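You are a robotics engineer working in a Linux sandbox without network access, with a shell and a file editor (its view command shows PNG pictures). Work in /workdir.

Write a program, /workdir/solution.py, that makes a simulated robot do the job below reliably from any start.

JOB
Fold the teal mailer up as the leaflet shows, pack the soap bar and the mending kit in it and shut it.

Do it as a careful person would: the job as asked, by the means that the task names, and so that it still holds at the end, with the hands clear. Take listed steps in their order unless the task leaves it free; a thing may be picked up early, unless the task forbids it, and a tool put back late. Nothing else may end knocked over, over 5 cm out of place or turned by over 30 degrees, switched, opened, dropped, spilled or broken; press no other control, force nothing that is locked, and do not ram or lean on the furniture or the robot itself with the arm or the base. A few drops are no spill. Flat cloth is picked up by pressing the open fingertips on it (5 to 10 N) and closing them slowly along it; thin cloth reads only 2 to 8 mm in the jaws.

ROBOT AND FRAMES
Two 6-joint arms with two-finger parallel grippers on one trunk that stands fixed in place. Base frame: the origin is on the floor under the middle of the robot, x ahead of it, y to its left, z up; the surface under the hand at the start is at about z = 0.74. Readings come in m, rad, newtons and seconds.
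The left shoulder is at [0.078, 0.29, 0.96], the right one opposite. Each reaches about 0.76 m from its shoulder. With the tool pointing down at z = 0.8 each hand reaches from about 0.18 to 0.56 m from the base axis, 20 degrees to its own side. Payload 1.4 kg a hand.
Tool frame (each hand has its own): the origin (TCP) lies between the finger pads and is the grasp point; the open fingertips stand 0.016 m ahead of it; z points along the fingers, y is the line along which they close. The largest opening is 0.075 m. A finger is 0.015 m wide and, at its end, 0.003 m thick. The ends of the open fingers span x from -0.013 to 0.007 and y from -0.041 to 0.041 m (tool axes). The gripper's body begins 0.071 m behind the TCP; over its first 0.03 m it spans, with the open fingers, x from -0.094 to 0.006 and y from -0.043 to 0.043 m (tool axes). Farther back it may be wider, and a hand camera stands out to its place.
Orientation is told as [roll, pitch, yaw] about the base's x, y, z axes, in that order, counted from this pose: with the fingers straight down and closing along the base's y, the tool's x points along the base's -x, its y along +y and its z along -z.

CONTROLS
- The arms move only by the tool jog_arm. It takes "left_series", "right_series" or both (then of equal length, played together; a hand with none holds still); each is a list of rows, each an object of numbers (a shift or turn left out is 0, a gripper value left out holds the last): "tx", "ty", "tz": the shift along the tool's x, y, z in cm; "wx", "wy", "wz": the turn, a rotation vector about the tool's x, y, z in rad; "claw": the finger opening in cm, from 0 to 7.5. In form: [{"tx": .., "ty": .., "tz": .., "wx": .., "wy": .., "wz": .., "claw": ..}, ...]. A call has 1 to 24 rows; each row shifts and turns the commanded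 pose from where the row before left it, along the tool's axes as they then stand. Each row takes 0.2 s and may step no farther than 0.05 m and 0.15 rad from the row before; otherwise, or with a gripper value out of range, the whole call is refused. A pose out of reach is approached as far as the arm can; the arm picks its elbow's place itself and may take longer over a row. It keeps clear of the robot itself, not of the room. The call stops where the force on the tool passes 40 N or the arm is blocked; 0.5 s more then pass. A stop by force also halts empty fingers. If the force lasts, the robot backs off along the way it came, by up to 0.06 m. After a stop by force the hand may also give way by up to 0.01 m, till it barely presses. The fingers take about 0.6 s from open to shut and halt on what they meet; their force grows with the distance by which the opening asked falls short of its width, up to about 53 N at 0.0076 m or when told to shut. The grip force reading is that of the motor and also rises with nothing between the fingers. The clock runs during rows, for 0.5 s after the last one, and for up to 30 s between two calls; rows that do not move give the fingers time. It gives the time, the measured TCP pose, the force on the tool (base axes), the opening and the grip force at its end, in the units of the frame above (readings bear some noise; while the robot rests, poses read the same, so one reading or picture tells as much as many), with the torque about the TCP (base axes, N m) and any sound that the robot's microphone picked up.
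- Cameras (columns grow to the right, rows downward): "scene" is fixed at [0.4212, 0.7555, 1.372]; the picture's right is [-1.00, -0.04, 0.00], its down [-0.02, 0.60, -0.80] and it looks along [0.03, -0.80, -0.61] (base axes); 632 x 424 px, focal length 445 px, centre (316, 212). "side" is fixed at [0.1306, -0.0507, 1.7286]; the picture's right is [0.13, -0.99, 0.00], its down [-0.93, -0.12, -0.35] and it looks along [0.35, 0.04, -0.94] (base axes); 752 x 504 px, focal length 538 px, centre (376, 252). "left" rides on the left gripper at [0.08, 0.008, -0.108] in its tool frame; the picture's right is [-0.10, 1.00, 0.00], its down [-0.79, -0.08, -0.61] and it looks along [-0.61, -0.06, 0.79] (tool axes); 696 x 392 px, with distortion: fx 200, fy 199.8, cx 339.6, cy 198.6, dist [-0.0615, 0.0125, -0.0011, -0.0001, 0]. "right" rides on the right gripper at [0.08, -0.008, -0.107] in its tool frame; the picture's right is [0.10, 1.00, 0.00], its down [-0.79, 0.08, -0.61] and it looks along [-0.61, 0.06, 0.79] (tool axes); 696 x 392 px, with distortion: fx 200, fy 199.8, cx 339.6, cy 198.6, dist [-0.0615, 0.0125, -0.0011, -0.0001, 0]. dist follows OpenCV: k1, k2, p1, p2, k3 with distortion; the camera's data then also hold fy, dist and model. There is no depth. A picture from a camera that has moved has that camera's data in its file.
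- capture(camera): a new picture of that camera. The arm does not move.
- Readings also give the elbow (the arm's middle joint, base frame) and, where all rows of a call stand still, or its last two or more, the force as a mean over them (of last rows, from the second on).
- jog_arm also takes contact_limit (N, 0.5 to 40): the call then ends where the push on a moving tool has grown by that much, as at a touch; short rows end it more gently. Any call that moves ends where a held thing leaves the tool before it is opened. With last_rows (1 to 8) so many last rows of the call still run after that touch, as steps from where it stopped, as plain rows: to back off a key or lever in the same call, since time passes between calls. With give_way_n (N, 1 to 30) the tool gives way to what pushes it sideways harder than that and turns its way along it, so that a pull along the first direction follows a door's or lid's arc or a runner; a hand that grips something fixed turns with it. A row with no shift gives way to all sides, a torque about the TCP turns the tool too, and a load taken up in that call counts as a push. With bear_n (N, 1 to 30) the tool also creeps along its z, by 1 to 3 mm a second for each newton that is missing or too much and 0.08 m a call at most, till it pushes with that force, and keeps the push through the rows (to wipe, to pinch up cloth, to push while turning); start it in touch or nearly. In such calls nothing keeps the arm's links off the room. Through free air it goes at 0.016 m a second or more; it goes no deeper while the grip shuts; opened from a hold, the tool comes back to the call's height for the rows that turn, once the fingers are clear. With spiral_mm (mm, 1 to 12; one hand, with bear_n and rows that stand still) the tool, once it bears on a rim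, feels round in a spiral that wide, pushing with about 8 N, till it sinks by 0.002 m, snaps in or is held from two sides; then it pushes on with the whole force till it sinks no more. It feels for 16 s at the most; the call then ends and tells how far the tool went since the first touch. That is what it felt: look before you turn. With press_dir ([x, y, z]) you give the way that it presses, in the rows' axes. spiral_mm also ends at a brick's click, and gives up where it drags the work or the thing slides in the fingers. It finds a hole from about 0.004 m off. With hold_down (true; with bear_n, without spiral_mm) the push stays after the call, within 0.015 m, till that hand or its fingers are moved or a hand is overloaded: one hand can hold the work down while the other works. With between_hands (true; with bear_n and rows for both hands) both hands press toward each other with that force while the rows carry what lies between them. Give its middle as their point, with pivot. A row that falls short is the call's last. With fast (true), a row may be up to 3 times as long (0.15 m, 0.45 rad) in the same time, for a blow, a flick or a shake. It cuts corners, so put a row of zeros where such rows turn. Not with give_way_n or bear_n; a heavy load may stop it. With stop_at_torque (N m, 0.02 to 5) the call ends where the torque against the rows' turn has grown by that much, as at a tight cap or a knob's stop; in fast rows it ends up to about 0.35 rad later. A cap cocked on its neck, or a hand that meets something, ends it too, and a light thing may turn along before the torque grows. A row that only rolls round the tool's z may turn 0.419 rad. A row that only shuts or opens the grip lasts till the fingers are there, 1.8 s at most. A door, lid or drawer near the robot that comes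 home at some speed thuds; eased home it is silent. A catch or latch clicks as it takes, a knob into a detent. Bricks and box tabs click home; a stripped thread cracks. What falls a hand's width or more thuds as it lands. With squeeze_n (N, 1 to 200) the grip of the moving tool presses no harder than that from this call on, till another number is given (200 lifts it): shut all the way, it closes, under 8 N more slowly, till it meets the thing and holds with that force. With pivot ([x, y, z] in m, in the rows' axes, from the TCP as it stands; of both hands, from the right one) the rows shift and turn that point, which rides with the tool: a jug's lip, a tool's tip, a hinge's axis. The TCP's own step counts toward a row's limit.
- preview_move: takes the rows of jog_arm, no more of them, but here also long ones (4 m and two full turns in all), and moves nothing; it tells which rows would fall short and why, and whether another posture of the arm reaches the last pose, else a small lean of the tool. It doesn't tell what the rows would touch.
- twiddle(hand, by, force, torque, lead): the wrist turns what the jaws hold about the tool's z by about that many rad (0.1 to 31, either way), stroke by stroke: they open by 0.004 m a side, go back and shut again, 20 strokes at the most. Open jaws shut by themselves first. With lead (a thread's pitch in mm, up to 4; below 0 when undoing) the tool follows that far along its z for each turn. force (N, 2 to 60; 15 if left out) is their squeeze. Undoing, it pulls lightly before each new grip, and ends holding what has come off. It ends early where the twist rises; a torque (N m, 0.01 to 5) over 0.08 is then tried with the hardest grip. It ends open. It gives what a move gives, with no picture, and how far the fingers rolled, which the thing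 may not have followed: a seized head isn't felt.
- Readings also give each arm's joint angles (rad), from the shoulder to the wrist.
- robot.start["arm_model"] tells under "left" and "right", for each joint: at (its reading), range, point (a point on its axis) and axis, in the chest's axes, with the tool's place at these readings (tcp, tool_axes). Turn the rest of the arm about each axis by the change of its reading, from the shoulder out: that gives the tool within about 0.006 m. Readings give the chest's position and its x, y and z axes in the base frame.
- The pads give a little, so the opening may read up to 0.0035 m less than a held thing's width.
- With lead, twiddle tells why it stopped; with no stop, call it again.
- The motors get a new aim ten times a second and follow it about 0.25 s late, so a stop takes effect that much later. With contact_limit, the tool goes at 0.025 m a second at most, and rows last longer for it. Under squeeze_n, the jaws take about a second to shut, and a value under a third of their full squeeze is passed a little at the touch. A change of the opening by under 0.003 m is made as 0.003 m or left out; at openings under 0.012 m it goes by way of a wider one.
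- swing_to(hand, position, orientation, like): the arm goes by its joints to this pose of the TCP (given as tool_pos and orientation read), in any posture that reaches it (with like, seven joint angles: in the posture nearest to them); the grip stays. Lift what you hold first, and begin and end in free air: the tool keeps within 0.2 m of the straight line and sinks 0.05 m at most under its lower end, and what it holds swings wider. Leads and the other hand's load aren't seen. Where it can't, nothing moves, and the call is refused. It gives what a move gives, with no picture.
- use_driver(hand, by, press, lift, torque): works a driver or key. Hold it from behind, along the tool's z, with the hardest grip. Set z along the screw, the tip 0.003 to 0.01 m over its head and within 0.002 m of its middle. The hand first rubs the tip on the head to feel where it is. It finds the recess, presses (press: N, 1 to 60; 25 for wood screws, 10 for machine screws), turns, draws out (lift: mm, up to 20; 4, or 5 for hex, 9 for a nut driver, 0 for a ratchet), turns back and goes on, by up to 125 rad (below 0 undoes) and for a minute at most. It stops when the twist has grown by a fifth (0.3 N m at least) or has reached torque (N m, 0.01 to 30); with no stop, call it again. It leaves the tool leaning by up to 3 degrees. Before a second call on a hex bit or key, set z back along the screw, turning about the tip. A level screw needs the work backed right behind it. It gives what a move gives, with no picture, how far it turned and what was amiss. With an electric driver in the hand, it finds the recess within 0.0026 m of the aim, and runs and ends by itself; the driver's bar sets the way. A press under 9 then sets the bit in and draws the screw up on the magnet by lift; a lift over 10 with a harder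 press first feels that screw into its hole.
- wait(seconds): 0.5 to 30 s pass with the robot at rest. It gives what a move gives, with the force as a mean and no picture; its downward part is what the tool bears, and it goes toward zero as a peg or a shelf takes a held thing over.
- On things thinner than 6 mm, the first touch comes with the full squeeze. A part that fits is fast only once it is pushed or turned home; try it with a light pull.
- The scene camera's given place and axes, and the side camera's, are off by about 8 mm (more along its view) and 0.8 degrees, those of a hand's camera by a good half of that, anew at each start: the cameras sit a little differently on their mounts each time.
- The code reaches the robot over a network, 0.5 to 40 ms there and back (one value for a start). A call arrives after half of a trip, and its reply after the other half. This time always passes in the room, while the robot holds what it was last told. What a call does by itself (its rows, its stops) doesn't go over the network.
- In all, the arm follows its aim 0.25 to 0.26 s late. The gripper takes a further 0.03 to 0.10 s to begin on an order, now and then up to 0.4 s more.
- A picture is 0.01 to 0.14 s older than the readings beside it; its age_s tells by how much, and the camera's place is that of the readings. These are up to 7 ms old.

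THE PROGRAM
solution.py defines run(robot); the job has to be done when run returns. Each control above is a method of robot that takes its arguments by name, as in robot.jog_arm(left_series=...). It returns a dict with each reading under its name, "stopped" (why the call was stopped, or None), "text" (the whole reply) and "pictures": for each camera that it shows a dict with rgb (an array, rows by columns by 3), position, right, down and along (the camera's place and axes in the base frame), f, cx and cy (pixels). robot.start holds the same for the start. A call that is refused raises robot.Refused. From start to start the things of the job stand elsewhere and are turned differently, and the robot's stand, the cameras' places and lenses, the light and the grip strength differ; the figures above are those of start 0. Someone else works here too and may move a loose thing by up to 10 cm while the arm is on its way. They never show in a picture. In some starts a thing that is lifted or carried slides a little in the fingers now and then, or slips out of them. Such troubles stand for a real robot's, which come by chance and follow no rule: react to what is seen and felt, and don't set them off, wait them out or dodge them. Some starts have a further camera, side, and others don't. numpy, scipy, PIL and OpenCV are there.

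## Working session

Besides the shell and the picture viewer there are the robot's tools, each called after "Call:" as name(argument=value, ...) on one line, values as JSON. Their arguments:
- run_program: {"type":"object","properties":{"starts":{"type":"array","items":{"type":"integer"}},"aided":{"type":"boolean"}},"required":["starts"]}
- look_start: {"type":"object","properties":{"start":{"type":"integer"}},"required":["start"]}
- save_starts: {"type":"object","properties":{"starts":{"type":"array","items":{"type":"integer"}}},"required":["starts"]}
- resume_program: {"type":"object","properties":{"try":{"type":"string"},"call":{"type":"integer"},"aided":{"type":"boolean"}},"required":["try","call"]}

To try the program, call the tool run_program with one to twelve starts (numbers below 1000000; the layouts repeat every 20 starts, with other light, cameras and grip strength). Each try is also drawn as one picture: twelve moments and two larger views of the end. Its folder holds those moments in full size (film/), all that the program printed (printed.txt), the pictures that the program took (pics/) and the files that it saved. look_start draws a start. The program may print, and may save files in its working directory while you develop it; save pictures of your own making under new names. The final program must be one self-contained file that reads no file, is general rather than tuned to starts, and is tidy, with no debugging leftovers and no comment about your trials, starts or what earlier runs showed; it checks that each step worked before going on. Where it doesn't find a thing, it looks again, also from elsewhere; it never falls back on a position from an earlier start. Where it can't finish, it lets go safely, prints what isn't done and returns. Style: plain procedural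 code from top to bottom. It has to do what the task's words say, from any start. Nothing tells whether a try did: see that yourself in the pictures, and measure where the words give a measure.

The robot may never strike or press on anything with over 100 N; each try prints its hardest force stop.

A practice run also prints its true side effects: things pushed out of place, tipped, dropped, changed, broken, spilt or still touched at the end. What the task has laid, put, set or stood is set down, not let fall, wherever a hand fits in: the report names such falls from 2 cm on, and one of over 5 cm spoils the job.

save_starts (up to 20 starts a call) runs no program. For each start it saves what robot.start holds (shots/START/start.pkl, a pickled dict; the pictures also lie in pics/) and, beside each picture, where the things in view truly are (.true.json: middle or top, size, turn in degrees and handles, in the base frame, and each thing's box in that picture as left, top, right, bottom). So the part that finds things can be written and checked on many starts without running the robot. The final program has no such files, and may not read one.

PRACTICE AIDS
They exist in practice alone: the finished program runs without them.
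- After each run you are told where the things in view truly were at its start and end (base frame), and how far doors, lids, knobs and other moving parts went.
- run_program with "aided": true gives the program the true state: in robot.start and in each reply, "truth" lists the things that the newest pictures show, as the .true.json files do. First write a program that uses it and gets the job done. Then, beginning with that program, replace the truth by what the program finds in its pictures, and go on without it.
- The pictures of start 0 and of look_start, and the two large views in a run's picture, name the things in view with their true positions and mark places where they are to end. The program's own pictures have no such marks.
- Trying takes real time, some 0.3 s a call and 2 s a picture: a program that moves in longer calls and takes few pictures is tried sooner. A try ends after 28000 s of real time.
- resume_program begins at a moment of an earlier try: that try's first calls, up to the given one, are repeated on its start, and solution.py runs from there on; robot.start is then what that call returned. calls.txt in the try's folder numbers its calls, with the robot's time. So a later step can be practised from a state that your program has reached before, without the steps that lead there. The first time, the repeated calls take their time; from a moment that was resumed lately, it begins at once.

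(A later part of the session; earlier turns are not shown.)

```bash
cd /workdir; cat dev/p/d_steps.py
```

```text
# ---------------------------------------------------------------- holding and sliding the mailer

WALL_X, LID_X = 435, 400  # how far ahead of the robot the mailer stands for its walls, and for its lid


def down(force):
    return vec(0, 0, -force)


def sideways(s, lean=25):
    """Jaws closing along u and the camera outward: the hand fits between front and back wall."""
    return leaning(s, lean, 90, -90)


def bear_down(s, point, axes, force, claw=0, tip=TIP):
    """Come down on a place from above and go on pressing it."""
    touch = pose(point, axes, claw, tip=tip)
    move({s: [shifted(touch, 0, 0, max(90 - point[2], 30)), shifted(touch, 0, 0, 11)]})
    move({s: [touch, pose(point, axes, claw, down(force), tip)]}, speed=40, turn=0.3)


def lift_off(s, height=90):
    move({s: [shifted(aim(s), 0, 0, 0), shifted(aim(s), 0, 0, height)]}, speed=80)


def beside(s):
    """Where a hand turns its body inward before it reaches into the box."""
    return pose((-25, s * 150, 125), sideways(s))


def hold_floor(s, u=5, v=40, lean=27):
    move({s: beside(s)})
    bear_down(s, (u, s * v, CARD), sideways(s, lean), 21)


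def release_floor(s):
    lift_off(s)
    move({s: beside(s)})


def curl(s):
    return fold(("top", s)) + fold(("inner", s))


def side_done(s):
    """An outer wall stays upright only while its inner wall is locked."""
    return fold(("outer", s)) > 84 and curl(s) > 140


def half_rolled(s):
    return not side_done(s) and (fold(("outer", s)) > 12 or curl(s) > 55)


def drag_contact(s, turn):
    """Where and how a hand bears on the mailer to slide it: point, axes, opening and tip."""
    if side_done(s):
        return vec(0, s * 83, 67), sideways(s, 20), 50, (-3, 0, 16)
    if half_rolled(s):
        return vec(0, s * 35, CARD), sideways(s, 25), 0, TIP
    if max(fold("back"), fold("front")) > 20:
        return vec(0, s * 118, CARD), sideways(s, 30), 0, TIP
    frame = rz(-S.belief[2] - turn / 2)
    wish = frame @ vec(0, s * 80, 0) + vec(400 - S.belief[0], -S.belief[1], 0) @ rz(S.belief[2]) * 0.4
    choices = np.clip(wish, (-35, -135, CARD), (35, 135, CARD)), np.clip(wish, (-90, -65, CARD), (190, 65, CARD))
    return min(choices, key=lambda p: np.linalg.norm(p - wish)), frame @ upright(s, 20, 10), 0, TIP


def drag(x, force=4.5):
    """Slide the mailer toward its place square before the robot, with both hands bearing on it."""
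    turn = np.clip(-S.belief[2], -50, 50)
    contacts = {s: drag_contact(s, turn) for s in SIDES}

    def along(s, share, height=0, push=0, pull=0):
        point, axes, claw, tip = contacts[s]
        way = from_base(vec(x, 0, TABLE_Z))
        here, there = (rz(turn * t) @ point + way * t for t in (share, share + 0.01))
        return pose(here + (0, 0, height), rz(turn * share) @ axes, claw, down(push) + pull * unit(there - here), tip)

    move({s: [along(s, 0, 125 - contacts[s][0][2]), along(s, 0, 30)] for s in SIDES})
    glance(*SIDES)
    move({s: [along(s, 0), along(s, 0, push=force)] for s in SIDES}, speed=40, turn=0.3)
    move({s: [along(s, t, 0, force, 0.55 * force) for t in np.linspace(0, 1, 6)] for s in SIDES}, speed=60, turn=0.3)
    ends = {s: along(s, 1, 0, force, 0.55 * force) for s in SIDES}
    behind = {s: (ends[s].place + ends[s].axes @ TIP - fingertips(s)) * (1, 1, 0) for s in SIDES}
    move({s: ends[s]._replace(place=ends[s].place + np.clip(behind[s], -15, 15)) for s in SIDES}, speed=40)
    move({s: [along(s, 1, push=2), along(s, 1), along(s, 1, 125 - contacts[s][0][2])] for s in SIDES}, speed=80)
    S.belief[:3] = x, 0, S.belief[2] + turn


def in_place(x, drags):
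    """Whether the mailer stands near enough to its place, after so many drags in a row."""
    leeway = 45 if any(map(half_rolled, SIDES)) else 22 if drags == 0 else 10 + 3 * drags
    return S.belief[0] > 358 and (abs(S.belief[:3] - (x, 0, 0)) < (leeway, leeway, leeway / 2.6)).all()


# ---------------------------------------------------------------- the front and back walls

def curl_flaps():
    """Bend the ends of both side flaps up a little, so that a finger gets under them."""
    def outer_finger(s, v, z, inward=0, downward=0):
        return pose((0, s * v, z), upright(s, 8, 5), 75, (0, -s * inward, -downward), (5, s * 37.5, 16))

    def arc(s, angle, force, radius=67):
        return outer_finger(s, 151.4 + radius * cosd(angle), radius * sind(angle), force * cosd(angle), force * sind(angle))

    move({s: [outer_finger(s, 229, 60), outer_finger(s, 229, 25)] for s in SIDES}, rest=1)
    glance(*SIDES)
    move({s: [outer_finger(s, 229, 0), outer_finger(s, 229, 0, 0, 4), outer_finger(s, 218, 0, 6, 3),
              outer_finger(s, 218, 0, 5, 2)] for s in SIDES}, speed=40, turn=0.3)
    move({s: [outer_finger(s, 217, 12, 5)] + [arc(s, a, 6) for a in (25, 40, 55, 66, 55, 40)]
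          + [arc(s, 28, 3), arc(s, 22, 0, 80), outer_finger(s, 232, 70)] for s in SIDES}, speed=60)
    expect({name: angle for s in SIDES for name, angle in ((("top", s), 14), (("inner", s), 4))})


def under_flap(s):
    """The height halfway between the table and the curled end of a side flap."""
    return np.clip(panel_corners(S.folds)[INDEX["inner", s]][2, 2] / 2 - 1, 5, 10)


def flap_grip():
    return pose((0, -196, 27), upright(RIGHT, 52, 8))


def lower_finger(v, z, claw):
    return pose((0, -v, z), upright(RIGHT, 52, 8), claw, tip=(0, -claw / 2, 16))


def pinch_flap():
    """Take the end of the right side flap by its faces."""
    move({RIGHT: [lower_finger(245, 70, 26), lower_finger(238, 25, 26)]}, rest=1)
    glance(RIGHT)
    z = under_flap(RIGHT)
    move({RIGHT: [lower_finger(230, z, 26), lower_finger(210, z, 26), lower_finger(200, 18, 26), flap_grip()]},
         speed=40, turn=0.3, rest=3)
    if opening(RIGHT) < 1:
        raise Trouble("the side flap is not in the fingers")


def tip_blank(u, angles, turn=0.35):
    """Tilt the blank, held by its flap, about the line across it at u."""
    move({RIGHT: [turned(flap_grip(), vec(u, 0, 0), ry(-angle)) for angle in angles]}, turn=turn)


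def release_flap():
    """Sink the lower finger clear of the flap before drawing it out, or it drags the blank along."""
    move({RIGHT: aim(RIGHT)._replace(opening=16)}, rest=2)
    move({RIGHT: [lower_finger(206, 15, 36), lower_finger(211, 10, 50)]}, speed=40)
    move({RIGHT: [lower_finger(228, 10, 50), lower_finger(258, 28, 50), pose((-10, -240, 95), upright(RIGHT, 45), 50)]})


def on_wall(end, angle, radius, v, axes, force=0, gap=4):
    """Shut fingers pushing the back (end +1) or front (-1) wall inward, where it stands at an angle."""
    up, inward = vec(end * cosd(angle), 0, sind(angle)), vec(-end * sind(angle), 0, cosd(angle))
    return pose(vec(end * 54, v, CARD / 2) + radius * up - gap * inward, axes, 0, force * inward)


def raise_back_wall():
    """Get the left fingers under the lid, then fold the back wall far over, as it springs halfway back."""
    grounded = fold("back") < 30
    move({LEFT: [pose((90, 250, 90), upright(LEFT, 30, 10)), pose((165, 175, 45), rz(8) @ upright(LEFT, 52, 8))]})
    if grounded:
        pinch_flap()
        tip_blank(-116, (8, 18))
    move({LEFT: [pose((170, v, z), rz(6) @ upright(LEFT, tilt, 2)) for v, z, tilt in
                 ((140, 25, 55), (100, 25, 62), (55, 25, 66), (55, 45, 66))]}, speed=80)
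    if grounded:
        tip_blank(-116, (10, 6))
        release_flap()
    axes = leaning(RIGHT, 40, 0, -90)
    move({RIGHT: pose((-25, -150, 110), leaning(RIGHT, 30, 30, -45))})
    bear_down(RIGHT, (-22, -15, CARD), axes, 20)
    expect({name: fold(name) for name in ("back", "lid", ("wing", LEFT))})
    glance(*SIDES, slack=12)
    u, v, _ = fingertips(LEFT)
    if v > 66:
        move({LEFT: [pose((u, v, 18), upright(LEFT, 62)), pose((170, 55, 18), upright(LEFT, 62))]}, speed=60)
    held = fingertips(RIGHT)
    hold = vec(-22, -15, CARD) + np.r_[held[:2] - (-22, -15), 0] * (np.linalg.norm(held[:2] - (-22, -15)) > 8)
    if hold[0] > -12 or hold[0] < -48:
        raise Trouble("the blank has slid")
    push = [on_wall(1, angle, radius, v, upright(LEFT, tilt, pitch), force, gap)
            for angle, radius, v, tilt, pitch, force, gap in (
                (35, 115, 55, 66, 2, 1, 8), (50, 112, 55, 66, 0, 1.2, 8), (65, 108, 55, 66, 0, 1.5, 8),
                (75, 100, 50, 65, 0, 1.7, 8), (85, 70, 45, 65, 0, 2.2, 8), (100, 55, 45, 62, 0, 3, 8),
                (115, 55, 45, 60, 0, 3.5, 6), (135, 50, 45, 52, 0, 6, 4), (145, 50, 45, 42, -3, 11, 4),
                (154, 50, 45, 33, -7, 16, 4), (163, 50, 45, 26, -10, 21, 4), (168, 50, 45, 26, -10, 23, 4))]
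    ease = [on_wall(1, a, 50, 45, upright(LEFT, np.interp(a, (120, 160), (58, 28)), np.interp(a, (135, 160), (0, -10))),
                    max(a - 90, 0) / 7) for a in range(160, 55, -10)]
    for path, speed in ((push, 50), (ease, 25)):
        move({LEFT: path, RIGHT: [pose(hold, axes, 0, (np.clip(-0.7 * p.wrench[0], 0, 3), 0, -20)) for p in path]},
             speed=speed, turn=0.35, rest=1)
    move({LEFT: [pose((100, 120, 50), upright(LEFT, 58)), pose((100, 190, 70), upright(LEFT, 50, 5)),
                 pose((20, 220, 120), upright(LEFT, 35, 8))]})
    lift_off(RIGHT, 70)
    move({RIGHT: pose((-35, -150, 120), leaning(RIGHT, 30, 30, -45))})
    expect({"back": 82, "lid": -21, ("back ear", LEFT): -34, ("back ear", RIGHT): -34, ("wing", LEFT): 15})


def start_front_wall():
    """Hold the front wall down and tilt the rest up about its crease, so that its edge stays off the table."""
    move({LEFT: pose((-70, 110, 100), leaning(LEFT, 22, 30, -60))})
    bear_down(LEFT, (-78, 35, CARD), leaning(LEFT, 25, 20, -90), 14)
    pinch_flap()
    tip_blank(-54, (12, 24, 36, 44, 52))
    tip_blank(-54, (40, 30, 22), turn=0.25)
    lift_off(LEFT, 50)
    tip_blank(-54, (12, 2))
    release_flap()
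    move({LEFT: pose((-70, 120, 110), leaning(LEFT, 22, 30, -60))})
    expect({"front": 21})


def raise_front_wall():
    def on_front(angle, force=0):
        return on_wall(-1, angle, 52, np.interp(angle, (100, 140), (35, 48)),
                       leaning(LEFT, np.interp(angle, (145, 160), (42, 36)), np.interp(angle, (100, 140), (25, 40)), -90), force, 4.5)

    hold_floor(RIGHT, 16, 48, 35)
    axes = leaning(LEFT, 38, 25, -90)
    move({LEFT: [pose((-90, 120, 110), leaning(LEFT, 30, 30, -60)), pose((-135, 40, 80), axes), pose((-138, 30, 35), axes)]}, rest=1)
    glance(LEFT)
    move({LEFT: [pose((-127, 27, 7), axes), on_front(15)]}, speed=80)
    move({LEFT: [on_front(angle, force) for angle, force in ((35, 1.9), (55, 2.5), (75, 3.2), (90, 3.7), (105, 4.2), (120, 4.7),
                                                             (132, 5), (145, 10), (154, 15), (163, 20), (168, 22))]},
         speed=60, turn=0.3, rest=1)
    move({LEFT: [on_front(a, max(a - 90, 0) / 7) for a in range(160, 55, -10)]}, speed=25)
    move({LEFT: [pose((-110, 60, 90), leaning(LEFT, 30, 25, -90)), pose((-80, 150, 120), leaning(LEFT, 25, 40, -45))]})
    release_floor(RIGHT)
    expect({"front": 87, ("front ear", LEFT): -40, ("front ear", RIGHT): -40})


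# ---------------------------------------------------------------- the ears and the sides

WALL = {1: "back", -1: "front"}


def moment(angle, length):
    """About what a crease of this length takes to bend, in N mm."""
    return 0.032 * length * min(angle, 0.35 * angle + 7.8)


def turn_ear(s, end):
    """Sweep one ear in, nearly flat against its wall, so that it springs back to square."""
    axes, height, radius = (leaning(s, 55, 40, 30), 13, 40) if end > 0 else (upright(s, 55, 5), 19, 36)
    wall = fold(WALL[end])
    up, inward, outward = vec(end * cosd(wall), 0, sind(wall)), vec(-end * sind(wall), 0, cosd(wall)), vec(0, s, 0)

    def on_ear(angle, effort=1.0):
        along, ahead = cosd(angle) * outward + sind(angle) * inward, cosd(angle) * inward - sind(angle) * outward
        return pose(vec(end * 54, s * 85, CARD / 2) + height * up + radius * along - 8 * ahead, axes, 0,
                    effort * moment(angle, 56) / radius * ahead)

    move({s: [pose((end * 112, s * 160, 75), axes), pose((end * 112, s * 118, height), axes)]})
    last = [on_ear(160, 1.5), on_ear(166, 1.8)] if end > 0 else []
    move({s: [on_ear(-30, 0)] + [on_ear(a) for a in (0, 25, 50, 75, 100, 120, 135, 150)] + last}, speed=60, turn=0.3, rest=1)
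    move({s: [on_ear(a, max(a - 80, 0) / 70) for a in range(150, 50, -15)]}, speed=30)
    move({s: shifted(on_ear(50, 0), 0, s * 45, 55)})
    expect({(WALL[end] + " ear", s): 87, WALL[end]: wall - 5})


def open_ears(s):
    return [end for end in (1, -1) if fold((WALL[end] + " ear", s)) < 78]


def turn_ears(s):
    hold_floor(-s)
    move({s: pose((-10, s * 200, 95), upright(s, 45, 5))}, rest=1)
    glance(s)
    for end in open_ears(s):
        turn_ear(s, end)
    release_floor(-s)


def straighten_wall(s, end):
    """Push a wall that leans outward back upright."""
    axes, height = (upright(s, 71, 5), 32) if end > 0 else (leaning(s, 50, 60, -60), 40)
    wall = fold(WALL[end])

    def outside(u, v, force=0):
        return pose((end * u, s * v, height), axes, 0, (-end * force, 0, 0))

    clear, push = max(90, 72 + height * cosd(wall) / max(sind(wall), 0.5)), 1 + 5 * (95 - wall) / height
    move({s: [shifted(outside(clear + 10, 170), 0, 0, 35), outside(clear + 5, 115), outside(clear, 67)]})
    move({s: [outside(70, 67, 1), outside(58, 67, min(push, 7))]}, speed=40, rest=1)
    move({s: [outside(70, 67), outside(90, 67)]}, speed=30)
    move({s: [outside(95, 115), shifted(outside(80, 175), 0, 0, 40)]})
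    S.folds[INDEX[WALL[end]]] = min(wall + 18, 88)


def on_flap(s, outer, curled, tilt, claw, radius, inward, downward, pitch=22):
    """The inner fingertip on the side flap. With no claw given, the other one is beside the outer wall."""
    v, z = vec(88, CARD / 2) + sum(length * vec(cosd(angle), sind(angle)) for length, angle in (
        (63.4, outer), (6.6, outer + curled / 2), (radius, outer + curled), (CARD / 2, outer + curled - 90)))
    claw = min((90.5 - v) / cosd(tilt), 75) if claw is None else claw
    return pose((-8, s * v, z), upright(s, tilt, pitch), claw, (0, -s * inward, -downward), (0, -s * claw / 2, 16))


def on_outer_wall(s, angle, radius, tilt, claw, inward=0, downward=0, gap=2, u=-6):
    """The outer fingertip on the outer wall."""
    point = vec(u, s * (88 + radius * cosd(angle) + gap * sind(angle)), CARD / 2 + radius * sind(angle) - gap * cosd(angle))
    force = inward * vec(0, -s * sind(angle), cosd(angle)) + down(downward)
    return pose(point, upright(s, tilt, 22), claw, force, (0, s * claw / 2, 16))


def raise_side(s):
    """Stand an outer wall up and bend its flap down inside, from however they lie."""
    outer, curled = fold(("outer", s)), curl(s)
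    if curled > 55:
        outer = max(outer, 22)
        move({s: [shifted(on_outer_wall(s, outer, 48, 52, 75), 0, s * 45, 30), on_outer_wall(s, outer, 48, 52, 75, gap=9)]}, speed=80)
        move({s: [on_outer_wall(s, a, 48, 52, 75, max(a - outer, 0) / 15) for a in np.linspace(outer, 90, 5)]}, speed=50)
        move({s: [on_outer_wall(s, 90, 44, 28, 68, 3), on_outer_wall(s, 90, 34, 14, 56, 2, 2),
                  on_flap(s, 90, 120, 10, None, 50, 2, 5), on_flap(s, 90, 140, 8, None, 52, 2, 6)]}, speed=40, turn=0.4)
        return
    lifting = [(15, 25, 55, 0, 51, 0, -1, 8), (40, 25, 55, 0, 50, 1, -1, 10), (65, 30, 55, 40, 49, 1.5, 0, 14), (90, 40, 55, 65, 48, 2, 0, 18)]
    if outer > 12:
        lifting = [(outer - 15, curled, 55, 0, 48, 0, 0, 10)] + [(o, max(c, curled), *rest) for o, c, *rest in lifting if o > outer]
        move({s: [shifted(on_flap(s, *lifting[0]), 0, s * 35, 25)]}, speed=80)
    else:
        move({s: [pose((-8, s * v, under_flap(s) + 1), upright(s, 55, 8)) for v in (232, 208)]}, speed=40, turn=0.3)
    move({s: [on_flap(s, *step) for step in lifting]}, speed=50, turn=0.4)
    move({s: [on_flap(s, *step) for step in ((92, 65, 50, None, 48, 2, 1), (92, 90, 38, None, 49, 2.5, 2),
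                                             (90, 115, 27, None, 50, 3, 3), (90, 140, 16, None, 52, 3, 4))]}, speed=50, turn=0.4)


def roll_side(s):
    """Raise an outer wall, roll its inner wall down over the ears and pinch the two till the tabs click."""
    def astride(claw, downward=2, tilt=2):
        return on_outer_wall(s, 90, 9, tilt, claw, 0, downward, u=-2)

    hold_floor(-s)
    move({s: pose((-10, s * 210, 95), upright(s, 50, 8))}, rest=1)
    if min(fold("back"), fold("front")) < 84:
        glance(s)
        for end in [end for end in WALL if fold(WALL[end]) < 84]:
            straighten_wall(s, end)
    move({s: [pose((-8, s * 230, 85), upright(s, 55, 8)), pose((-8, s * 238, 85 if half_rolled(s) else 30), upright(s, 55, 8))]}, rest=1)
    glance(s)
    clicks = S.clicks
    raise_side(s)
    expect({("outer", s): 90, ("top", s): 81, ("inner", s): 98})
    move({s: [on_flap(s, 90, 157, 8, None, 53, 1.5, 4), astride(22, 3, 4), astride(17), astride(12)]}, speed=20, turn=0.3, rest=2)
    if S.clicks < clicks + 2:
        move({s: astride(9)._replace(opening=0)}, rest=3)
        move({s: [astride(13), astride(13, 6)]}, rest=2)
    move({s: [astride(16, 0), astride(30, 0)]}, rest=2)
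    move({s: shifted(aim(s), 0, 0, 90)})
    if S.clicks < clicks + 2:
        press_wall_top(s, clicks + 2)
    if S.clicks >= clicks + 2:
        S.locked.add(s)
    move({s: pose((-25, s * 160, 125), aim(s).axes, 50)})
    release_floor(-s)


def press_wall_top(s, clicks):
    """Press on a standing side, harder each time, till so many clicks have been heard."""
    top = pose((0, s * 84, 67), sideways(s, 25), 50, tip=(-3, 0, 16))
    move({s: [shifted(top, -10, s * 25, 45), shifted(top, 0, 0, 12)]})
    for force in (6, 11, 17):
        if S.clicks < clicks:
            move({s: [top, top._replace(wrench=np.r_[down(force), 0, 0, 0])]}, speed=40, rest=1)
    lift_off(s, 45)


def seat_tabs(s):
    press_wall_top(s, S.clicks + 2)
    S.locked.add(s)
    expect({("outer", s): 90})


# ---------------------------------------------------------------- the soap and the kit

HAND_HULL = vec((102, -22, -103), (102, 22, -103), (102, -22, -135), (102, 22, -135),
                (-94, -43, -71), (-94, 43, -71), (-94, -43, -101), (-94, 43, -101))
PITCH = 22  # pitched so far toward the robot, the hand stays clear of the open lid


def find_item(name):
    """An item's x, y and yaw in the base frame, roughly."""
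    def best(views, *others):
        return min([spot_item(view, name) for view in views] + list(others), key=lambda found: found[0])

    error, place = best(S.views)
    if error > 0.07:
        error, place = best([take(camera) for camera in S.fixed_cameras], (error, place))
    for x, y in ((330, 300), (430, 380), (400, 200)):
        if error < 0.15:
            break
        move({s: square_to_robot(x, s * y, 190, upright(s, 5, 10)) for s in SIDES}, rest=1)
        error, place = best([take(s) for s in SIDES])
        move({s: ready(s) for s in SIDES})
    if error > 0.15:
        raise Trouble(f"the {name} is not to be seen")
    S.items[name] = place
    return place


def over_item(s, grip, height, claw=75):
    """The hand over an item's middle, its jaws across the item. A grip is x, y, yaw and pitch."""
    return square_to_robot(*grip[:2], height, rz(grip[2]) @ upright(s, 0, grip[3]), claw)


def choose_grip(s, place):
    """The way to face an item that keeps the hand off the robot and strains the arm least."""
    def strain(grip):
        low = over_item(s, grip, 5)
        hull = to_base(HAND_HULL @ low.axes.T + low.place)
        joints, miss = joints_for(s, *over_item(s, grip, 60)[:2], S.arms[s].aim)
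        return 20 * ((hull[:, 0] < 170) & (hull[:, 2] < 890)).any() + miss + abs(joints[5]) + (PITCH - grip[3]) / 10

    return min((vec(*place[:2], (place[2] + turn + 180) % 360 - 180, pitch) for turn in (0, 180) for pitch in (PITCH, 0, -15)), key=strain)


def holding(s, name):
    return abs(opening(s) - ITEMS[name][1]) < 5


def carry(s, name, path, speed=120, rest=0):
    move({s: path}, speed=speed, rest=rest)
    if not holding(s, name):
        raise Trouble(f"the {name} is not in the fingers")


def pick_up(name):
    """Hover over an item till a look confirms its place, then take it. Gives the hand and its grip."""
    place = find_item(name)
    s = LEFT if from_base(vec(*place[:2], 0))[1] > 0 else RIGHT
    for height in (110, 60, 60, 60, 60, 60):
        grip = choose_grip(s, place)
        move({s: over_item(s, grip, height)}, rest=1)
        error, place = spot_item(take(s), name)
        if error > 0.15:
            raise Trouble(f"the {name} is no longer where it was")
        settled = height < 100 and error < 0.06 and np.linalg.norm(place[:2] - grip[:2]) < 8
        grip[:3] = *place[:2], grip[2] + (place[2] - grip[2] + 90) % 180 - 90
        if settled:
            break
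    else:
        raise Trouble(f"the {name} does not lie as it can be taken")
    move({s: [over_item(s, grip, 35), over_item(s, grip, 5)]}, speed=60)
    S.held = s, name, grip
    move({s: over_item(s, grip, 5, 0)}, rest=3, squeeze_n=30)
    carry(s, name, over_item(s, grip, 20, 0), 60)
    return s, grip


def put_down(s, name, goal):
    move({s: [goal, goal._replace(wrench=np.r_[down(2), 0, 0, 0])]}, speed=40)
    move({s: goal._replace(opening=ITEMS[name][1] + 8)}, rest=2, squeeze_n=200)
    S.held = None
    move({s: shifted(aim(s), 0, 0, 30)}, speed=80)


def parking(place):
    """Where an item lies out of the way: x, y and yaw."""
    return vec(np.clip(place[0], 390, 480), np.sign(place[1]) * np.clip(abs(place[1]), 345, 400), 0)


def park(s, name, grip, height=20):
    spot = np.r_[parking(vec(grip[0], s * abs(grip[1]))), grip[3]]
    carry(s, name, [over_item(s, grip + t * (spot - grip), height, 0) for t in (0.33, 0.67, 1)] + [over_item(s, spot, 20, 0)], 100)
    put_down(s, name, over_item(s, spot, 5, 0))
    move({s: over_item(s, spot, 110)})
    S.items[name] = spot[:3]


def in_the_way(name):
    """Whether an item lies where the blank and the hands need room, and can be moved aside."""
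    if name not in S.items:
        return True
    place, (length, width, _) = S.items[name], ITEMS[name]
    blank = to_base(np.vstack([panel_points(S.folds), *panel_corners(S.folds)]))
    return (abs(place[1]) - abs(length * sind(place[2]) / 2) - abs(width * cosd(place[2]) / 2) < 285
            and np.linalg.norm(blank[:, :2] - parking(place)[:2], axis=1).min() > 60)


def make_room(name):
    find_item(name)
    if in_the_way(name):
        s, grip = pick_up(name)
        park(s, name, grip)


def pack(name):
    """Set an item down on its own half of the mailer's floor."""
    seen = [view.side for view in S.views if shows_in_box(view, name)]
    if seen:
        S.packed[name] = -next(iter(S.packed.values()), seen[0])
        return
    s, grip = pick_up(name)
    if grip[3] != PITCH:
        return park(s, name, grip)
    half = -s if s in S.packed.values() else s
    goal = pose((4, half * 32, CARD + 4), upright(s, 0, PITCH))
    stop = vec(S.belief[0] - 25, S.belief[1] + s * 200, S.belief[2], PITCH)
    carry(s, name, [over_item(s, grip + t * (stop - grip), 20, 0) for t in (0.33, 0.67, 1)])
    carry(s, name, [over_item(s, stop, 95, 0), shifted(goal, -29, 0, 88)], rest=1)
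    glance(-s)
    tips = fingertips(s)
    error, place = spot_item(take(s), name, tips[2] - 5)
    if error < 0.1:
        goal = shifted(goal, np.clip(tips[0] - from_base(vec(*place[:2], 0))[0], -25, 12), 0, 0)
    carry(s, name, [shifted(goal, 0, 0, 78), shifted(goal, 0, 0, 30)], 80)
    if fingertips(s)[2] > 50:
        raise Trouble(f"the {name} does not go into the box")
    put_down(s, name, goal)
    move({s: shifted(aim(s), -20, 0, 70)}, rest=1)
    if shows_in_box(take(s), name):
        S.packed[name] = half
    move({s: shifted(aim(s), -10, s * 120, 30)})


# ---------------------------------------------------------------- the lid

LID_HINGE = vec(54, 0, 64.5)


def lid_axes(angle):
    """The directions along a panel that leans forward by an angle, and out of its inner face."""
    return vec(-sind(angle), 0, cosd(angle)), vec(-cosd(angle), 0, -sind(angle))


def lid_lean():
    return fold("back") + fold("lid") - 90


def hold_item(s):
    axes = leaning(s, 25, 45, -90)
    move({s: pose((-30, s * 130, 125), axes)})
    bear_down(s, (-12, s * 30, 22), axes, 18)


def release_item(s):
    lift_off(s, 80)
    move({s: pose((-30, s * 140, 130), leaning(s, 25, 45, -70))})


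def fold_wing(s):
    """Sweep a wing in and pinch it flat on the lid, so that it springs back to square."""
    def on_wing(angle, lid, claw=0, effort=1.3, radius=42, gap=3, hand=None):
        (up, inward), outward = lid_axes(lid), vec(0, s, 0)
        along, ahead = cosd(angle) * outward + sind(angle) * inward, cosd(angle) * inward - sind(angle) * outward
        return pose(LID_HINGE + 57 * up + 77 * outward + radius * along - gap * ahead,
                    ry(-(lid if hand is None else hand)) @ sideways(s, 70), claw,
                    effort * moment(max(angle, 0), 95) / radius * ahead, (0, -s * claw / 2, 16))

    hold_item(-s)
    glance(s)
    behind = on_wing(-20, min(lid_lean(), -10), effort=0, hand=-5)
    move({s: [shifted(behind, -60, s * 70, 10), shifted(behind, 0, s * 45, 0), behind]})
    move({s: [on_wing(angle, lid, claw, 1.6 if angle < 100 else 1.2) for angle, lid, claw in (
        (10, -8, 0), (25, 2, 0), (45, 8, 20), (70, 7, 50), (90, 3, 60), (105, -3, 58), (120, -10, 50), (135, -14, 42))]},
        speed=50, turn=0.3)
    flat = on_wing(172, -14, 6, 0, 35, 0)
    move({s: flat._replace(opening=30)}, speed=30)
    move({s: flat._replace(opening=0)}, rest=3)
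    move({s: [on_wing(145, -14, 42, 0.4), on_wing(130, -14, 52, 0.4), on_wing(110, -14, 60, 0.2), on_wing(85, -14, 60, 0)]}, speed=30)
    move({s: [shifted(aim(s), 0, s * 70, 10), pose((-20, s * 185, 140), upright(s, 25, 15))]})
    release_item(-s)
    expect({("wing", s): 92, "lid": -8})


def fold_tuck():
    """Take the tuck flap by its side edge and twist it forward."""
    def on_tuck(lid, tuck, claw=0, force=0, back=0):
        axes = ry(-lid - tuck) @ sideways(RIGHT, 55)
        point = LID_HINGE + 105 * lid_axes(lid)[0] + 28 * lid_axes(lid + tuck)[0] + (0, -40, 0)
        return pose(point - back * axes[:, 2], axes, claw, (force, 0, 0))

    hold_item(LEFT)
    glance(RIGHT)
    lid, tuck = lid_lean(), fold("tuck")
    move({RIGHT: [shifted(on_tuck(lid, tuck, 50, back=75), -30, -40, 0), on_tuck(lid, tuck, 50, back=60), on_tuck(lid, tuck, 50)]})
    move({RIGHT: on_tuck(lid, tuck)}, rest=3)
    if opening(RIGHT) < 1:
        raise Trouble("the tuck flap is not in the fingers")
    move({RIGHT: [on_tuck(-8, a, force=1 + a / 40) for a in (20, 45, 70, 86) if a > tuck]}, turn=0.4, rest=2)
    move({RIGHT: [on_tuck(-5, 70, force=1), on_tuck(0, 45)]}, turn=0.4)
    move({RIGHT: on_tuck(0, 45, 30)}, rest=2)
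    move({RIGHT: [on_tuck(0, 45, 30, back=70), pose((-20, -170, 200), leaning(RIGHT, 35, 60, -45), 30)]})
    release_item(LEFT)
    expect({"tuck": 38, "lid": 0})


def shut_lid():
    """With one finger on the lid and one on the tuck flap, steer the flap in behind the front wall."""
    def at_corner(lid, tuck, pitch=25, effort=1):
        (up, inward), (along, under) = lid_axes(lid), lid_axes(lid + tuck)
        point = LID_HINGE + 105 * up + 38 * along - 2.5 * under
        claw = np.clip((LID_HINGE - 2.5 * inward - point) @ inward / (vec(cosd(pitch), 0, sind(pitch)) @ inward), 40, 48)
        on_tuck = 4.5 * min(max(tuck - 30, 0), 0.35 * tuck + 7.8) / 38
        on_lid = max(0, 7 * min(lid, 0.35 * lid + 7.8) - on_tuck * (38 + 105 * cosd(tuck))) / 72
        return pose(point + (0, -18, 0), ry(-pitch) @ sideways(RIGHT, 20), claw,
                    effort * (on_tuck * under * (1 if lid > 40 else 0.4) + on_lid * inward), (0, claw / 2, 16))

    def on_lid(lid, force, radius=72, claw=75):
        up, inward = lid_axes(lid)
        return pose(LID_HINGE + radius * up - 2.5 * inward + (0, -18, 0), ry(-25) @ sideways(RIGHT, 20), claw,
                    force * inward, (0, -claw / 2, 16))

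    move({LEFT: pose((-20, 140, 130), leaning(LEFT, 30, 90, 45), 50)})
    bear_down(LEFT, (-8, 84, 69), leaning(LEFT, 35, 90, 90), 15, 50, (6, 0, 16))
    glance(RIGHT)
    behind = at_corner(min(lid_lean() - 8, -10), 30, 12, 0)
    move({RIGHT: [shifted(behind, -110, -130, 20), shifted(behind, -60, 0, 50), shifted(behind, 0, 0, 40), behind]})
    move({RIGHT: [at_corner(*step) for step in ((0, 33, 12), (10, 36, 15), (20, 38, 20), (35, 42), (45, 48), (50, 55))]}, speed=50)
    move({RIGHT: [at_corner(*step) for step in ((52, 63), (52, 70), (53, 85), (54, 100), (54, 110), (54, 117))]}, speed=30, rest=1)
    move({RIGHT: [at_corner(60, 113), at_corner(65, 106)]}, speed=30, rest=1)
    move({RIGHT: [on_lid(67, 3, 68, 60), on_lid(70, 3.5, 70), on_lid(76, 4), on_lid(82, 4), on_lid(90, 5)]}, speed=30, rest=2)
    move({RIGHT: [on_lid(90, 0), shifted(on_lid(90, 0), 0, 0, 50)]}, speed=30)
    move({RIGHT: shifted(aim(RIGHT), 0, -110, 15)})
    lift_off(LEFT, 55)
    move({LEFT: pose((-20, 150, 135), leaning(LEFT, 30, 90, 45), 50)})
    expect({"lid": 91, "tuck": 88})
```

```bash
cd /workdir; cat dev/p/b_see.py dev/p/c_track.py
```

```text
# ---------------------------------------------------------------- seeing the mailer

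def make_view(picture, s=None):
    """A picture without distortion and with its colours sorted; s names a hand's camera."""
    rgb, f, centre = picture["rgb"], picture["f"], vec(picture["cx"], picture["cy"])
    if "dist" in picture:
        lens = vec((f, 0, centre[0]), (0, picture["fy"], centre[1]), (0, 0, 1))
        rgb = cv2.remap(rgb, *cv2.initUndistortRectifyMap(lens, vec(*picture["dist"]), None, lens * [1, f / picture["fy"], 1],
                                                          rgb.shape[1::-1], cv2.CV_32FC1), cv2.INTER_CUBIC)
    red, green, blue = cv2.split(cv2.GaussianBlur(rgb.astype(np.float32), (0, 0), 0.6))
    tint, warmth = (green - red) / (green + red + 20), (red - blue) / (red + blue + 10)
    teal, wood = tint > 0.1, (warmth > 0.1) & (red > 80)
    wood_colour = np.median(rgb[wood], 0) if wood.any() else vec(200, 165, 120)
    bare = (red > 0.42 * wood_colour[0]) & (warmth > 0.55 * (wood_colour[0] - wood_colour[2]) / (wood_colour[0] + wood_colour[2]))
    unknown = cv2.morphologyEx((~teal & ~bare).astype(np.uint8), cv2.MORPH_OPEN, np.ones((7, 7)))
    hidden = cv2.dilate(unknown, np.ones((5, 5))) > 0
    axes = rot(rotvec_of(np.stack([picture["right"], picture["down"], picture["along"]], 1)))
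    return SimpleNamespace(
        side=s, rgb=rgb, f=f, centre=centre, wood=wood_colour, excess=green - red, tint=tint, hidden=hidden,
        evidence=(1.0 * teal - (bare & ~teal)).astype(np.float32), given=(vec(*picture["position"]) * 1000, axes),
        joints=read_joints(s) if s else None)


def take(camera):
    """A new view from the hand on a side, or from a fixed camera given by its name."""
    name = HAND.get(camera, camera)
    return make_view(call("capture", camera=name)["pictures"][name], camera if camera in SIDES else None)


def camera_pose(view, belief):
    if not view.side:
        return from_base(view.given[0], belief), rz(-belief[2]) @ view.given[1]
    place, axes = tool_pose(view.side, view.joints, belief)
    errors, (offset, turn) = belief[ARM_PART[view.side]], S.arms[view.side].mount
    return place + axes @ (offset + errors[12:15]), axes @ rot(np.radians(errors[9:12])) @ turn


def project(view, camera, points):
    local = (points - camera[0]) @ camera[1]
    return view.f * local[..., :2] / np.maximum(local[..., 2:], 5) + view.centre


def sample(image, pixels, outside=0):
    return map_coordinates(image, [pixels[..., 1], pixels[..., 0]], order=int(image.dtype != bool), cval=outside)


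def cast(frames, origin, rays):
    """For each ray: how far off it meets the mailer, on which panel, and whether it is teal there."""
    depth, owner, teal = np.full(len(rays), 1e4), np.full(len(rays), -1), np.zeros(len(rays), bool)
    for k, (planes, axes, shift) in enumerate(zip(PLANES, *frames)):
        normals = planes[:, :3] @ axes.T
        rate = normals @ rays.T + 1e-9
        reach = (planes[:, 3] - normals @ (origin - shift))[:, None] / rate
        entries = np.where(rate < 0, reach, -1e4)
        entry = entries.max(0)
        hit = (entry > 0) & (entry < depth) & (entry < np.where(rate > 0, reach, 1e4).min(0))
        depth[hit], owner[hit], teal[hit] = entry[hit], k, planes[entries[:, hit].argmax(0), 4]
    return depth, owner, teal


def expected_edges(view, camera, frames):
    """Rim points where teal should end in a view: places, panels, pixels and outward normals."""
    panel = RIMS[:, 6].astype(int)
    points = np.einsum("nij,nj->ni", frames[0][panel], RIMS[:, :3]) + frames[1][panel]
    pixels = project(view, camera, points)
    keep = ~sample(view.hidden, pixels, True) & ((points - camera[0]) @ camera[1][:, 2] > 20)
    points, panel, pixels = points[keep], panel[keep], pixels[keep]
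    along = np.einsum("nij,nj->ni", frames[0][panel], RIMS[keep, 3:6])
    normals = unit(project(view, camera, points + along) - pixels) @ vec((0, 1), (-1, 0))
    beside = (np.vstack([pixels - 0.5 * normals, pixels + 0.5 * normals]) - view.centre) / view.f
    rays = unit(np.c_[beside, np.ones(len(beside))]) @ camera[1].T
    depth, owner, teal = (a.reshape(2, -1) for a in cast(frames, camera[0], rays))
    own = owner == panel
    clear = own | (depth > np.linalg.norm(points - camera[0], axis=1) - 4)
    keep = own.any(0) & clear.all(0) & (teal[0] != teal[1])
    return points[keep], panel[keep], pixels[keep], (normals * np.where(teal[0], 1, -1)[:, None])[keep]


def match_edges(view, pixels, normals, radius):
    """How far along its normal each expected edge is found, and how plain it is there (0 to 1)."""
    steps = np.arange(-radius - 2, radius + 2.1, 0.5)
    lines = pixels[:, None] + steps[:, None] * normals[:, None]
    excess, tint = sample(view.excess, lines), sample(view.tint, lines)
    drop = excess[:, :-4] - excess[:, 4:]
    left, here, right = drop[:, 1:-3], drop[:, 2:-2], drop[:, 3:-1]
    plain = np.clip(here / (0.5 * abs(excess[:, :-8]) + 10), 0, 1)
    plain *= (here >= left) & (here >= right) & (np.maximum(tint[:, :-8], tint[:, 2:-6]) > 0.1)
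    plain *= ~sample(view.hidden, lines[:, 4:-4], True)
    best = np.arange(len(pixels)), (plain * np.exp(-0.5 * (steps[4:-4] / radius) ** 2)).argmax(1)
    between = (left - right)[best] / np.minimum((left - 2 * here + right)[best], -1e-3)
    return steps[4:-4][best[1]] + np.clip(between, -1, 1) / 4, plain[best]


def camera_gradient(view, belief):
    """How a camera's place and axes (in degrees) change with each entry of the belief."""
    place, axes = camera_pose(view, belief)
    gradient = np.zeros((6, len(belief)))
    for i in np.r_[0:3, ARM_PART[view.side]]:
        p, a = camera_pose(view, belief + 0.1 * np.eye(len(belief))[i])
        gradient[:, i] = np.r_[p - place, np.degrees(rotvec(a @ axes.T))] / 0.1
    return gradient


def fitted_cameras(fit):
    poses = [camera_pose(view, fit.belief) for view in fit.views]
    return [(place + w[:3], rot(np.radians(w[3:])) @ axes) for (place, axes), w in zip(poses, fit.wobbles)]


def refine(fit, radii, ignored=()):
    """Draw the belief and the folds to the edges in the views, searching ever more narrowly."""
    n, m = len(fit.belief), len(PANELS)
    weights = np.zeros((n + m + fit.wobbles.size,) * 2)
    weights[:n, :n] = np.linalg.inv(fit.prior_doubt)
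    weights[n:, n:] = np.diag(np.r_[fit.fold_doubt, ([0.5] * 3 + [0.15] * 3) * len(fit.views)] ** -2.0)
    used = ~MOVED_BY[:, list(ignored)].any(1)
    for radius in radii:
        frames = panel_frames(fit.folds)
        hinges = np.einsum("nij,nj->ni", frames[0], [p.hinge for p in PANELS]) + frames[1]
        hinge_axes = np.einsum("nij,nj->ni", frames[0], [p.axis for p in PANELS])
        rows, misses, strengths, panels = [], [], [], []
        for k, (view, camera) in enumerate(zip(fit.views, fitted_cameras(fit))):
            points, panel, pixels, normals = (a[used[e[1]]] for e in [expected_edges(view, camera, frames)] for a in e)
            miss, plain = match_edges(view, pixels, normals, radius)
            local = (points - camera[0]) @ camera[1]
            slope = np.c_[normals, -(normals * local[:, :2]).sum(1) / local[:, 2]] * view.f / local[:, 2:] @ camera[1].T
            by_camera = -np.c_[slope, np.radians(np.cross(points - camera[0], slope))]
            by_fold = np.radians((np.cross(hinge_axes, points[:, None] - hinges) * slope[:, None]).sum(2))
            row = np.zeros((len(points), len(weights)))
            row[:, :n], row[:, n + 1:n + m] = by_camera @ fit.gradients[k], (by_fold * MOVED_BY[panel])[:, 1:]
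            row[:, n + m + 6 * k:][:, :6] = by_camera
            rows.append(row), misses.append(miss), strengths.append(plain), panels.append(panel)
        rows, misses, strengths, panels = map(np.concatenate, (rows, misses, strengths, panels))
        pull = weights @ np.r_[fit.prior - fit.belief, fit.prior_folds - fit.folds, -fit.wobbles.ravel()]
        step = np.zeros(len(weights))
        for scale in np.array([0.8, 0.5, 0.35, 0.3]) * max(radius, 2.5):
            trust = (strengths > 0.3) * strengths / (1 + ((misses - rows @ step) / scale) ** 2) ** 2 / max(2, radius / 2) ** 2
            information = weights + rows.T * trust @ rows
            step = np.linalg.solve(information, pull + rows.T @ (trust * misses))
        fit.belief, fit.folds = fit.belief + step[:n], fit.folds + step[n:n + m]
        fit.wobbles = fit.wobbles + step[n + m:].reshape(-1, 6)
    agrees = (strengths > 0.3) & (abs(misses - rows @ step) < 1.5)
    fit.doubt = np.linalg.inv(information)[:n, :n]
    fit.expected, fit.found = np.bincount(panels, minlength=m), np.bincount(panels[agrees], minlength=m)


def outline_score(view, camera, folds):
    """Teal pixels less bare ones within the outline that the mailer would have."""
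    mask = np.zeros(view.evidence.shape, np.uint8)
    for corners in panel_corners(folds):
        cv2.fillConvexPoly(mask, (project(view, camera, corners) * 8).astype(np.int32), 1, shift=3)
    return cv2.mean(view.evidence, mask)[0] * cv2.countNonZero(mask)


def edge_score(view, camera, folds):
    miss, plain = match_edges(view, *expected_edges(view, camera, panel_frames(folds))[2:], 2.5)
    return (np.minimum(2 * plain, 1) / (1 + (miss / 2.5) ** 4) - 0.45).sum()


def side_creases(s):
    return [INDEX[name, s] for name in ("outer", "top", "inner")]


def choices(k):
    """The creases that are tried together with crease k, and the angles at which they may rest."""
    for creases in map(side_creases, SIDES):
        if k in creases:
            rolled = itertools.product(range(0, 61, 6), range(10, 131, 10))
            return creases, [(outer, curl / 2 + 5, curl / 2 - 5) for outer, curl in rolled] + [(0, 0, 0), LOCKED]
    return [k], np.arange(*PANELS[k].range, 4.0)[:, None]


def scan(fit, k):
    """Try a crease at all its angles and keep the one that explains the views best."""
    views, (creases, angles) = list(zip(fit.views, fitted_cameras(fit))), choices(k)
    trials = np.tile(fit.folds, (len(angles) + 1, 1))
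    trials[1:, creases] = angles
    scores = vec(*(sum(outline_score(*view, folds) for view in views) for folds in trials)) / 25
    likely = np.union1d(np.argsort(-scores)[:40], [0])
    likely = likely[scores[likely] > scores.max() - 15]
    scores = scores[likely] + [sum(edge_score(*view, trials[i]) for view in views) for i in likely]
    scores -= 4 * np.minimum(abs(trials[likely] - fit.prior_folds)[:, creases].sum(1) / 30, 1)
    fit.folds = trials[likely[scores.argmax()]]


def rescan(fit, loose):
    for _ in range(2 if loose else 0):
        for k in sorted({choices(k)[0][0] for k in loose}):
            scan(fit, k)
        fit.prior_folds[loose] = fit.folds[loose]
        refine(fit, (5, 3))
    refine(fit, (4, 2.5, 2))


def fit_views(views, start, slack, loose):
    """Fit the model to hand views. slack is how far the mailer may have slid; loose names the
    creases that may have changed much."""
    fit = SimpleNamespace(
        views=views, wobbles=np.zeros((len(views), 6)), gradients=[camera_gradient(view, start) for view in views],
        prior=start, belief=start.copy(), prior_folds=S.folds.copy(), folds=S.folds.copy(),
        fold_doubt=vec(*(2 if p.name[0] == "top" else 6 for p in PANELS)),
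        prior_doubt=S.doubt + np.diag(np.r_[slack, slack, slack / 2, ARM_DRIFT, ARM_DRIFT] ** 2))
    spread = max(np.sqrt(np.diag(g @ fit.prior_doubt @ g.T))[:3].max() for g in fit.gradients)
    loose = [INDEX[name] for name in loose]
    refine(fit, [r for r in (32, 24, 16, 11, 7) if r < 2.5 * spread] + [7, 4], loose)
    rescan(fit, loose)
    return fit


def search_mailer(views, centre, reach):
    """The x, y and yaw near a guess at which the mailer best covers the teal in the views."""
    points = panel_points(S.folds)
    cameras = [camera_pose(view, np.r_[0, 0, 0, S.belief[3:]]) for view in views]

    def best_places(centre, span, counts):
        images = [cv2.GaussianBlur(view.evidence, (0, 0), 1 + span[0] / counts[0] / 3) for view in views]
        xs, ys, yaws = (c + np.linspace(-r, r, n) for c, r, n in zip(centre, span, counts))
        shifts = vec(*itertools.product(xs, ys, [0]))
        scores = vec(*(sum(sample(image, project(view, camera, (points @ rz(yaw).T)[None] + shifts[:, None])).mean(1)
                           for view, camera, image in zip(views, cameras, images)) for yaw in yaws))
        return [np.r_[shifts[scores[i].argmax(), :2], yaws[i]] for i in np.argsort(-scores.max(1))]

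    def covered(place):
        return sum(outline_score(view, camera_pose(view, np.r_[place, S.belief[3:]]), S.folds) / max((view.evidence > 0).sum(), 2000)
                   for view in views)

    rough = best_places(centre, reach, [2 * int(r / step) + 1 for r, step in zip(reach, (16, 16, 7))])[:10]
    return max((best_places(place, (15, 15, 4), (7, 7, 5))[0] for place in rough), key=covered)


def find_fingertip(view, guess):
    """The pixel at the end of a dark open finger, or None if it does not stand out."""
    x, y = int(guess[0]) - 20, int(guess[1]) - 14
    patch = cv2.resize(view.rgb[y:y + 48, x:x + 40].astype(np.float32), None, fx=4, fy=4)
    level = patch.max(2) + 1.5 * np.ptp(patch, axis=2)
    _, labels, boxes, _ = cv2.connectedComponentsWithStats((level < np.percentile(level[120:], 20) + 55).astype(np.uint8))
    finger = np.bincount(labels[-1], minlength=2)[1:].argmax() + 1
    top = boxes[finger, cv2.CC_STAT_TOP]
    across = np.flatnonzero(labels[min(top + 8, 150)] == finger)
    if 2 <= top <= 120 and 10 < len(across) < 35:
        return vec(x + (across.mean() + 0.5) / 4 - 0.5, y + top / 4 - 0.5)
    return None


def mount_camera(s, views):
    """Correct the place of a hand's camera by where it shows the open fingertips."""
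    offset, turn = S.arms[s].mount
    tips = vec(*((5.3, k * (opening(s) / 2 + 2.4), 16) for k in SIDES))
    found = [[p for p in (find_fingertip(view, guess) for view in views) if p is not None]
             for guess in project(views[0], (offset, turn), tips)]
    if not all(found):
        raise Trouble(f"the {HAND[s]} camera does not show its fingertips")
    pixels = vec(*(np.median(f, 0) for f in found))
    S.arms[s].mount = least_squares(lambda p: (project(views[0], (p, turn), tips) - pixels).ravel(), offset).x, turn


# ---------------------------------------------------------------- seeing the soap and the kit

ITEMS = {"soap bar": vec(85, 50, 19), "mending kit": vec(78, 48, 18)}
BEARINGS = vec(*((cosd(a), sind(a)) for a in range(0, 360, 10)))


def item_mask(view, name):
    """The pixels that are yellower (soap) or redder (kit) than the table."""
    red, green, blue = cv2.split(cv2.GaussianBlur(view.rgb.astype(np.float32), (0, 0), 0.7) / view.wood + 0.02)
    if name == "soap bar":
        mask = (blue < 0.8 * green) & (green > 0.8 * red) & (green < 1.2 * red) & (red > 0.25)
    else:
        mask = (green < 0.76 * red) & (red > 0.22)
    return cv2.morphologyEx(mask.astype(np.uint8), cv2.MORPH_CLOSE, np.ones((3, 3)))


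def spot_item(view, name, floor=0):
    """How badly an item lying flat fits a view at best, and its x, y and yaw there (base frame)."""
    size = ITEMS[name]
    camera = camera_pose(view, np.r_[0, 0, 0, S.belief[3:]])
    corners = vec(*itertools.product((-0.5, 0.5), (-0.5, 0.5), (0, 1))) * size
    best = (np.inf, None)
    for contour in cv2.findContours(item_mask(view, name), cv2.RETR_EXTERNAL, cv2.CHAIN_APPROX_NONE)[0]:
        hull = cv2.convexHull(contour)[:, 0]
        ray = camera[1] @ np.r_[(contour[:, 0].mean(0) - view.centre) / view.f, 1]
        if cv2.contourArea(hull) < 120 or ray[2] > -0.2:
            continue
        start = camera[0] + ray * (floor + size[2] / 2 - camera[0][2]) / ray[2]
        extent = (hull @ BEARINGS.T).max(0)

        def misfit(p):
            points = corners @ rz(p[2]).T + vec(p[0], p[1], floor)
            return (project(view, camera, points) @ BEARINGS.T).max(0) - extent

        for yaw in (0, 60, 120):
            result = least_squares(misfit, [*start[:2], yaw], max_nfev=15)
            error = np.sqrt(np.mean(result.fun ** 2) / cv2.contourArea(hull))
            if error < best[0] and 150 < result.x[0] < 650 and abs(result.x[1]) < 620:
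                best = (error, result.x)
    return best


def shows_in_box(view, name):
    """Whether an item's colour is seen through the open top of the box."""
    rim = project(view, camera_pose(view, S.belief), np.c_[rectangle(-50, 50, -78, 78), [64] * 4])
    inside = cv2.fillConvexPoly(np.zeros(view.hidden.shape, np.uint8), rim.astype(np.int32), 1)
    return (item_mask(view, name) & inside).sum() > 120


# ---------------------------------------------------------------- keeping track

def begin(robot):
    S.robot, S.reply, S.clicks = robot, robot.start, 0
    S.arms = {s: read_arm(robot.start, s) for s in SIDES}
    S.belief, S.doubt = np.zeros(37), np.diag(np.r_[0, 0, 0, ARM_DOUBT, ARM_DOUBT] ** 2)
    S.folds, S.loose = np.zeros(len(PANELS)), set()
    S.fixed_cameras = [name for name in robot.start["pictures"] if name not in HAND.values()]
    S.flat_x, S.items, S.packed, S.held, S.locked, S.views = None, {}, {}, None, set(), []
    for s, arm in S.arms.items():
        arm.aim = arm.sent = read_joints(s)
        arm.opening, arm.wrench, arm.lag, arm.adrift = 75, np.zeros(6), np.zeros(6), True
        place, axes = read_tool(s, robot.start)
        camera = make_view(robot.start["pictures"][HAND[s]], s).given
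        arm.mount = (camera[0] - place) @ axes, axes.T @ camera[1]


def expect(angles):
    """Note the angles that creases should have now. The next look measures them afresh."""
    for name, angle in angles.items():
        S.folds[INDEX[name]] = angle
        S.loose.add(name)


def agreement(fit):
    return fit.found.sum() / max(fit.expected.sum(), 60)


def accept(fit):
    S.belief, S.doubt, S.folds, S.loose = fit.belief, fit.doubt, fit.folds, set()
    S.locked = set(filter(side_done, S.locked))
    for s in filter(side_done, SIDES):  # teal on teal: the pictures tell little of what a finished side holds
        S.folds[side_creases(s) + [INDEX["front ear", s], INDEX["back ear", s]]] = *LOCKED, 90, 90


def review(fit):
    """Measure every crease afresh that is still free to move."""
    held = [k for s in S.locked for k in side_creases(s) + [INDEX["front ear", s], INDEX["back ear", s]]]
    rescan(fit, [k for k in range(1, len(PANELS)) if k not in held])


def locate(views, centre, reach, *fits):
    """Search for the mailer, and let the hands' views confirm it."""
    fixed, fits = [take(name) for name in S.fixed_cameras], list(fits)
    for chosen in (fixed, fixed + views, views):
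        fits.append(fit_views(views, np.r_[search_mailer(chosen, centre, reach), S.belief[3:]], 14, S.loose))
        if agreement(fits[-1]) > 0.7:
            return fits[-1]
    fits = sorted(fits, key=agreement)[-2:]
    if S.folds.any():
        for fit in fits:
            review(fit)
    best = max(fits, key=agreement)
    if agreement(best) < 0.45:
        raise Trouble("the mailer is not to be seen")
    return best


def survey(slack=4, thorough=False, height=135):
    """Draw both hands back to where they see the whole mailer, and measure it."""
    move({s: ready(s, height) for s in SIDES}, rest=1)
    for s in SIDES:
        if S.arms[s].adrift:
            realign(s)
    S.views = [take(s) for s in SIDES]
    fit = fit_views(S.views, S.belief, slack, S.loose)
    if agreement(fit) < 0.65:
        fit = locate(S.views, S.belief[:3], (130, 130, 35), fit)
    if thorough and S.folds.any():
        review(fit)
    accept(fit)
    for name in ITEMS.keys() - S.packed.keys():
        error, place = min((spot_item(view, name) for view in S.views), key=lambda found: found[0])
        if error < 0.07:
            S.items[name] = place


def glance(*sides, slack=1.5):
    """Measure the mailer from where these hands are, just before they touch it."""
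    fit = fit_views([take(s) for s in sides], S.belief, slack, S.loose)
    if agreement(fit) > 0.45:
        accept(fit)
    elif fit.expected.sum() > 120:
        raise Trouble("the mailer is not as it was")


def square_to_robot(x, y, z, axes, claw=75):
    """A pose given by the base frame's x, y and axes and the height over the table."""
    return pose(from_base(vec(x, y, TABLE_Z + z)), rz(-S.belief[2]) @ axes, claw)


def ready(s, height=135):
    x, y = np.clip(S.belief[:2], (340, -100), (440, 100))
    return square_to_robot(x - 35, y + s * 170, height, upright(s, 20, 10))


def find_mailer():
    """Find the flat blank; where the hands' cameras do not show it, look from elsewhere."""
    for y in (None, 0, 80, -80):
        if y is not None:
            move({s: square_to_robot(330, y + s * 170, 200, upright(s, 15, 20)) for s in SIDES}, rest=1)
        with suppress(Trouble):
            return accept(locate([take(s) for s in SIDES], (390, 0, 0), (210, 290, 180)))
    raise Trouble("the mailer is not to be seen")


def calibrate():
    """Learn how arms and cameras differ from their readings, by viewing the blank from many sides."""
    find_mailer()
    x, y = np.clip(S.belief[:2], (350, -60), (410, 60))
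    pairs = []
    for ahead, aside, tilt, spin in ((-40, 190, -10, 20), (40, 150, 20, -70), (-10, 125, 30, 0), (20, 170, 0, 50)):
        move({s: square_to_robot(x + ahead, y + s * aside, 95, upright(s, tilt) @ rz(-s * spin)) for s in SIDES}, rest=2)
        pairs.append([take(s) for s in SIDES])
    for s, views in zip(SIDES, zip(*pairs)):
        mount_camera(s, views)
    S.doubt = np.diag(np.r_[10, 10, 3, ARM_DOUBT, ARM_DOUBT] ** 2)
    for views in pairs:
        fit = fit_views(views, S.belief, 0.5, ())
        if agreement(fit) < 0.6:
            raise Trouble("the views of the blank do not agree")
        accept(fit)
    S.flat_x = np.clip(S.belief[0] - 20, 372, 392)
```

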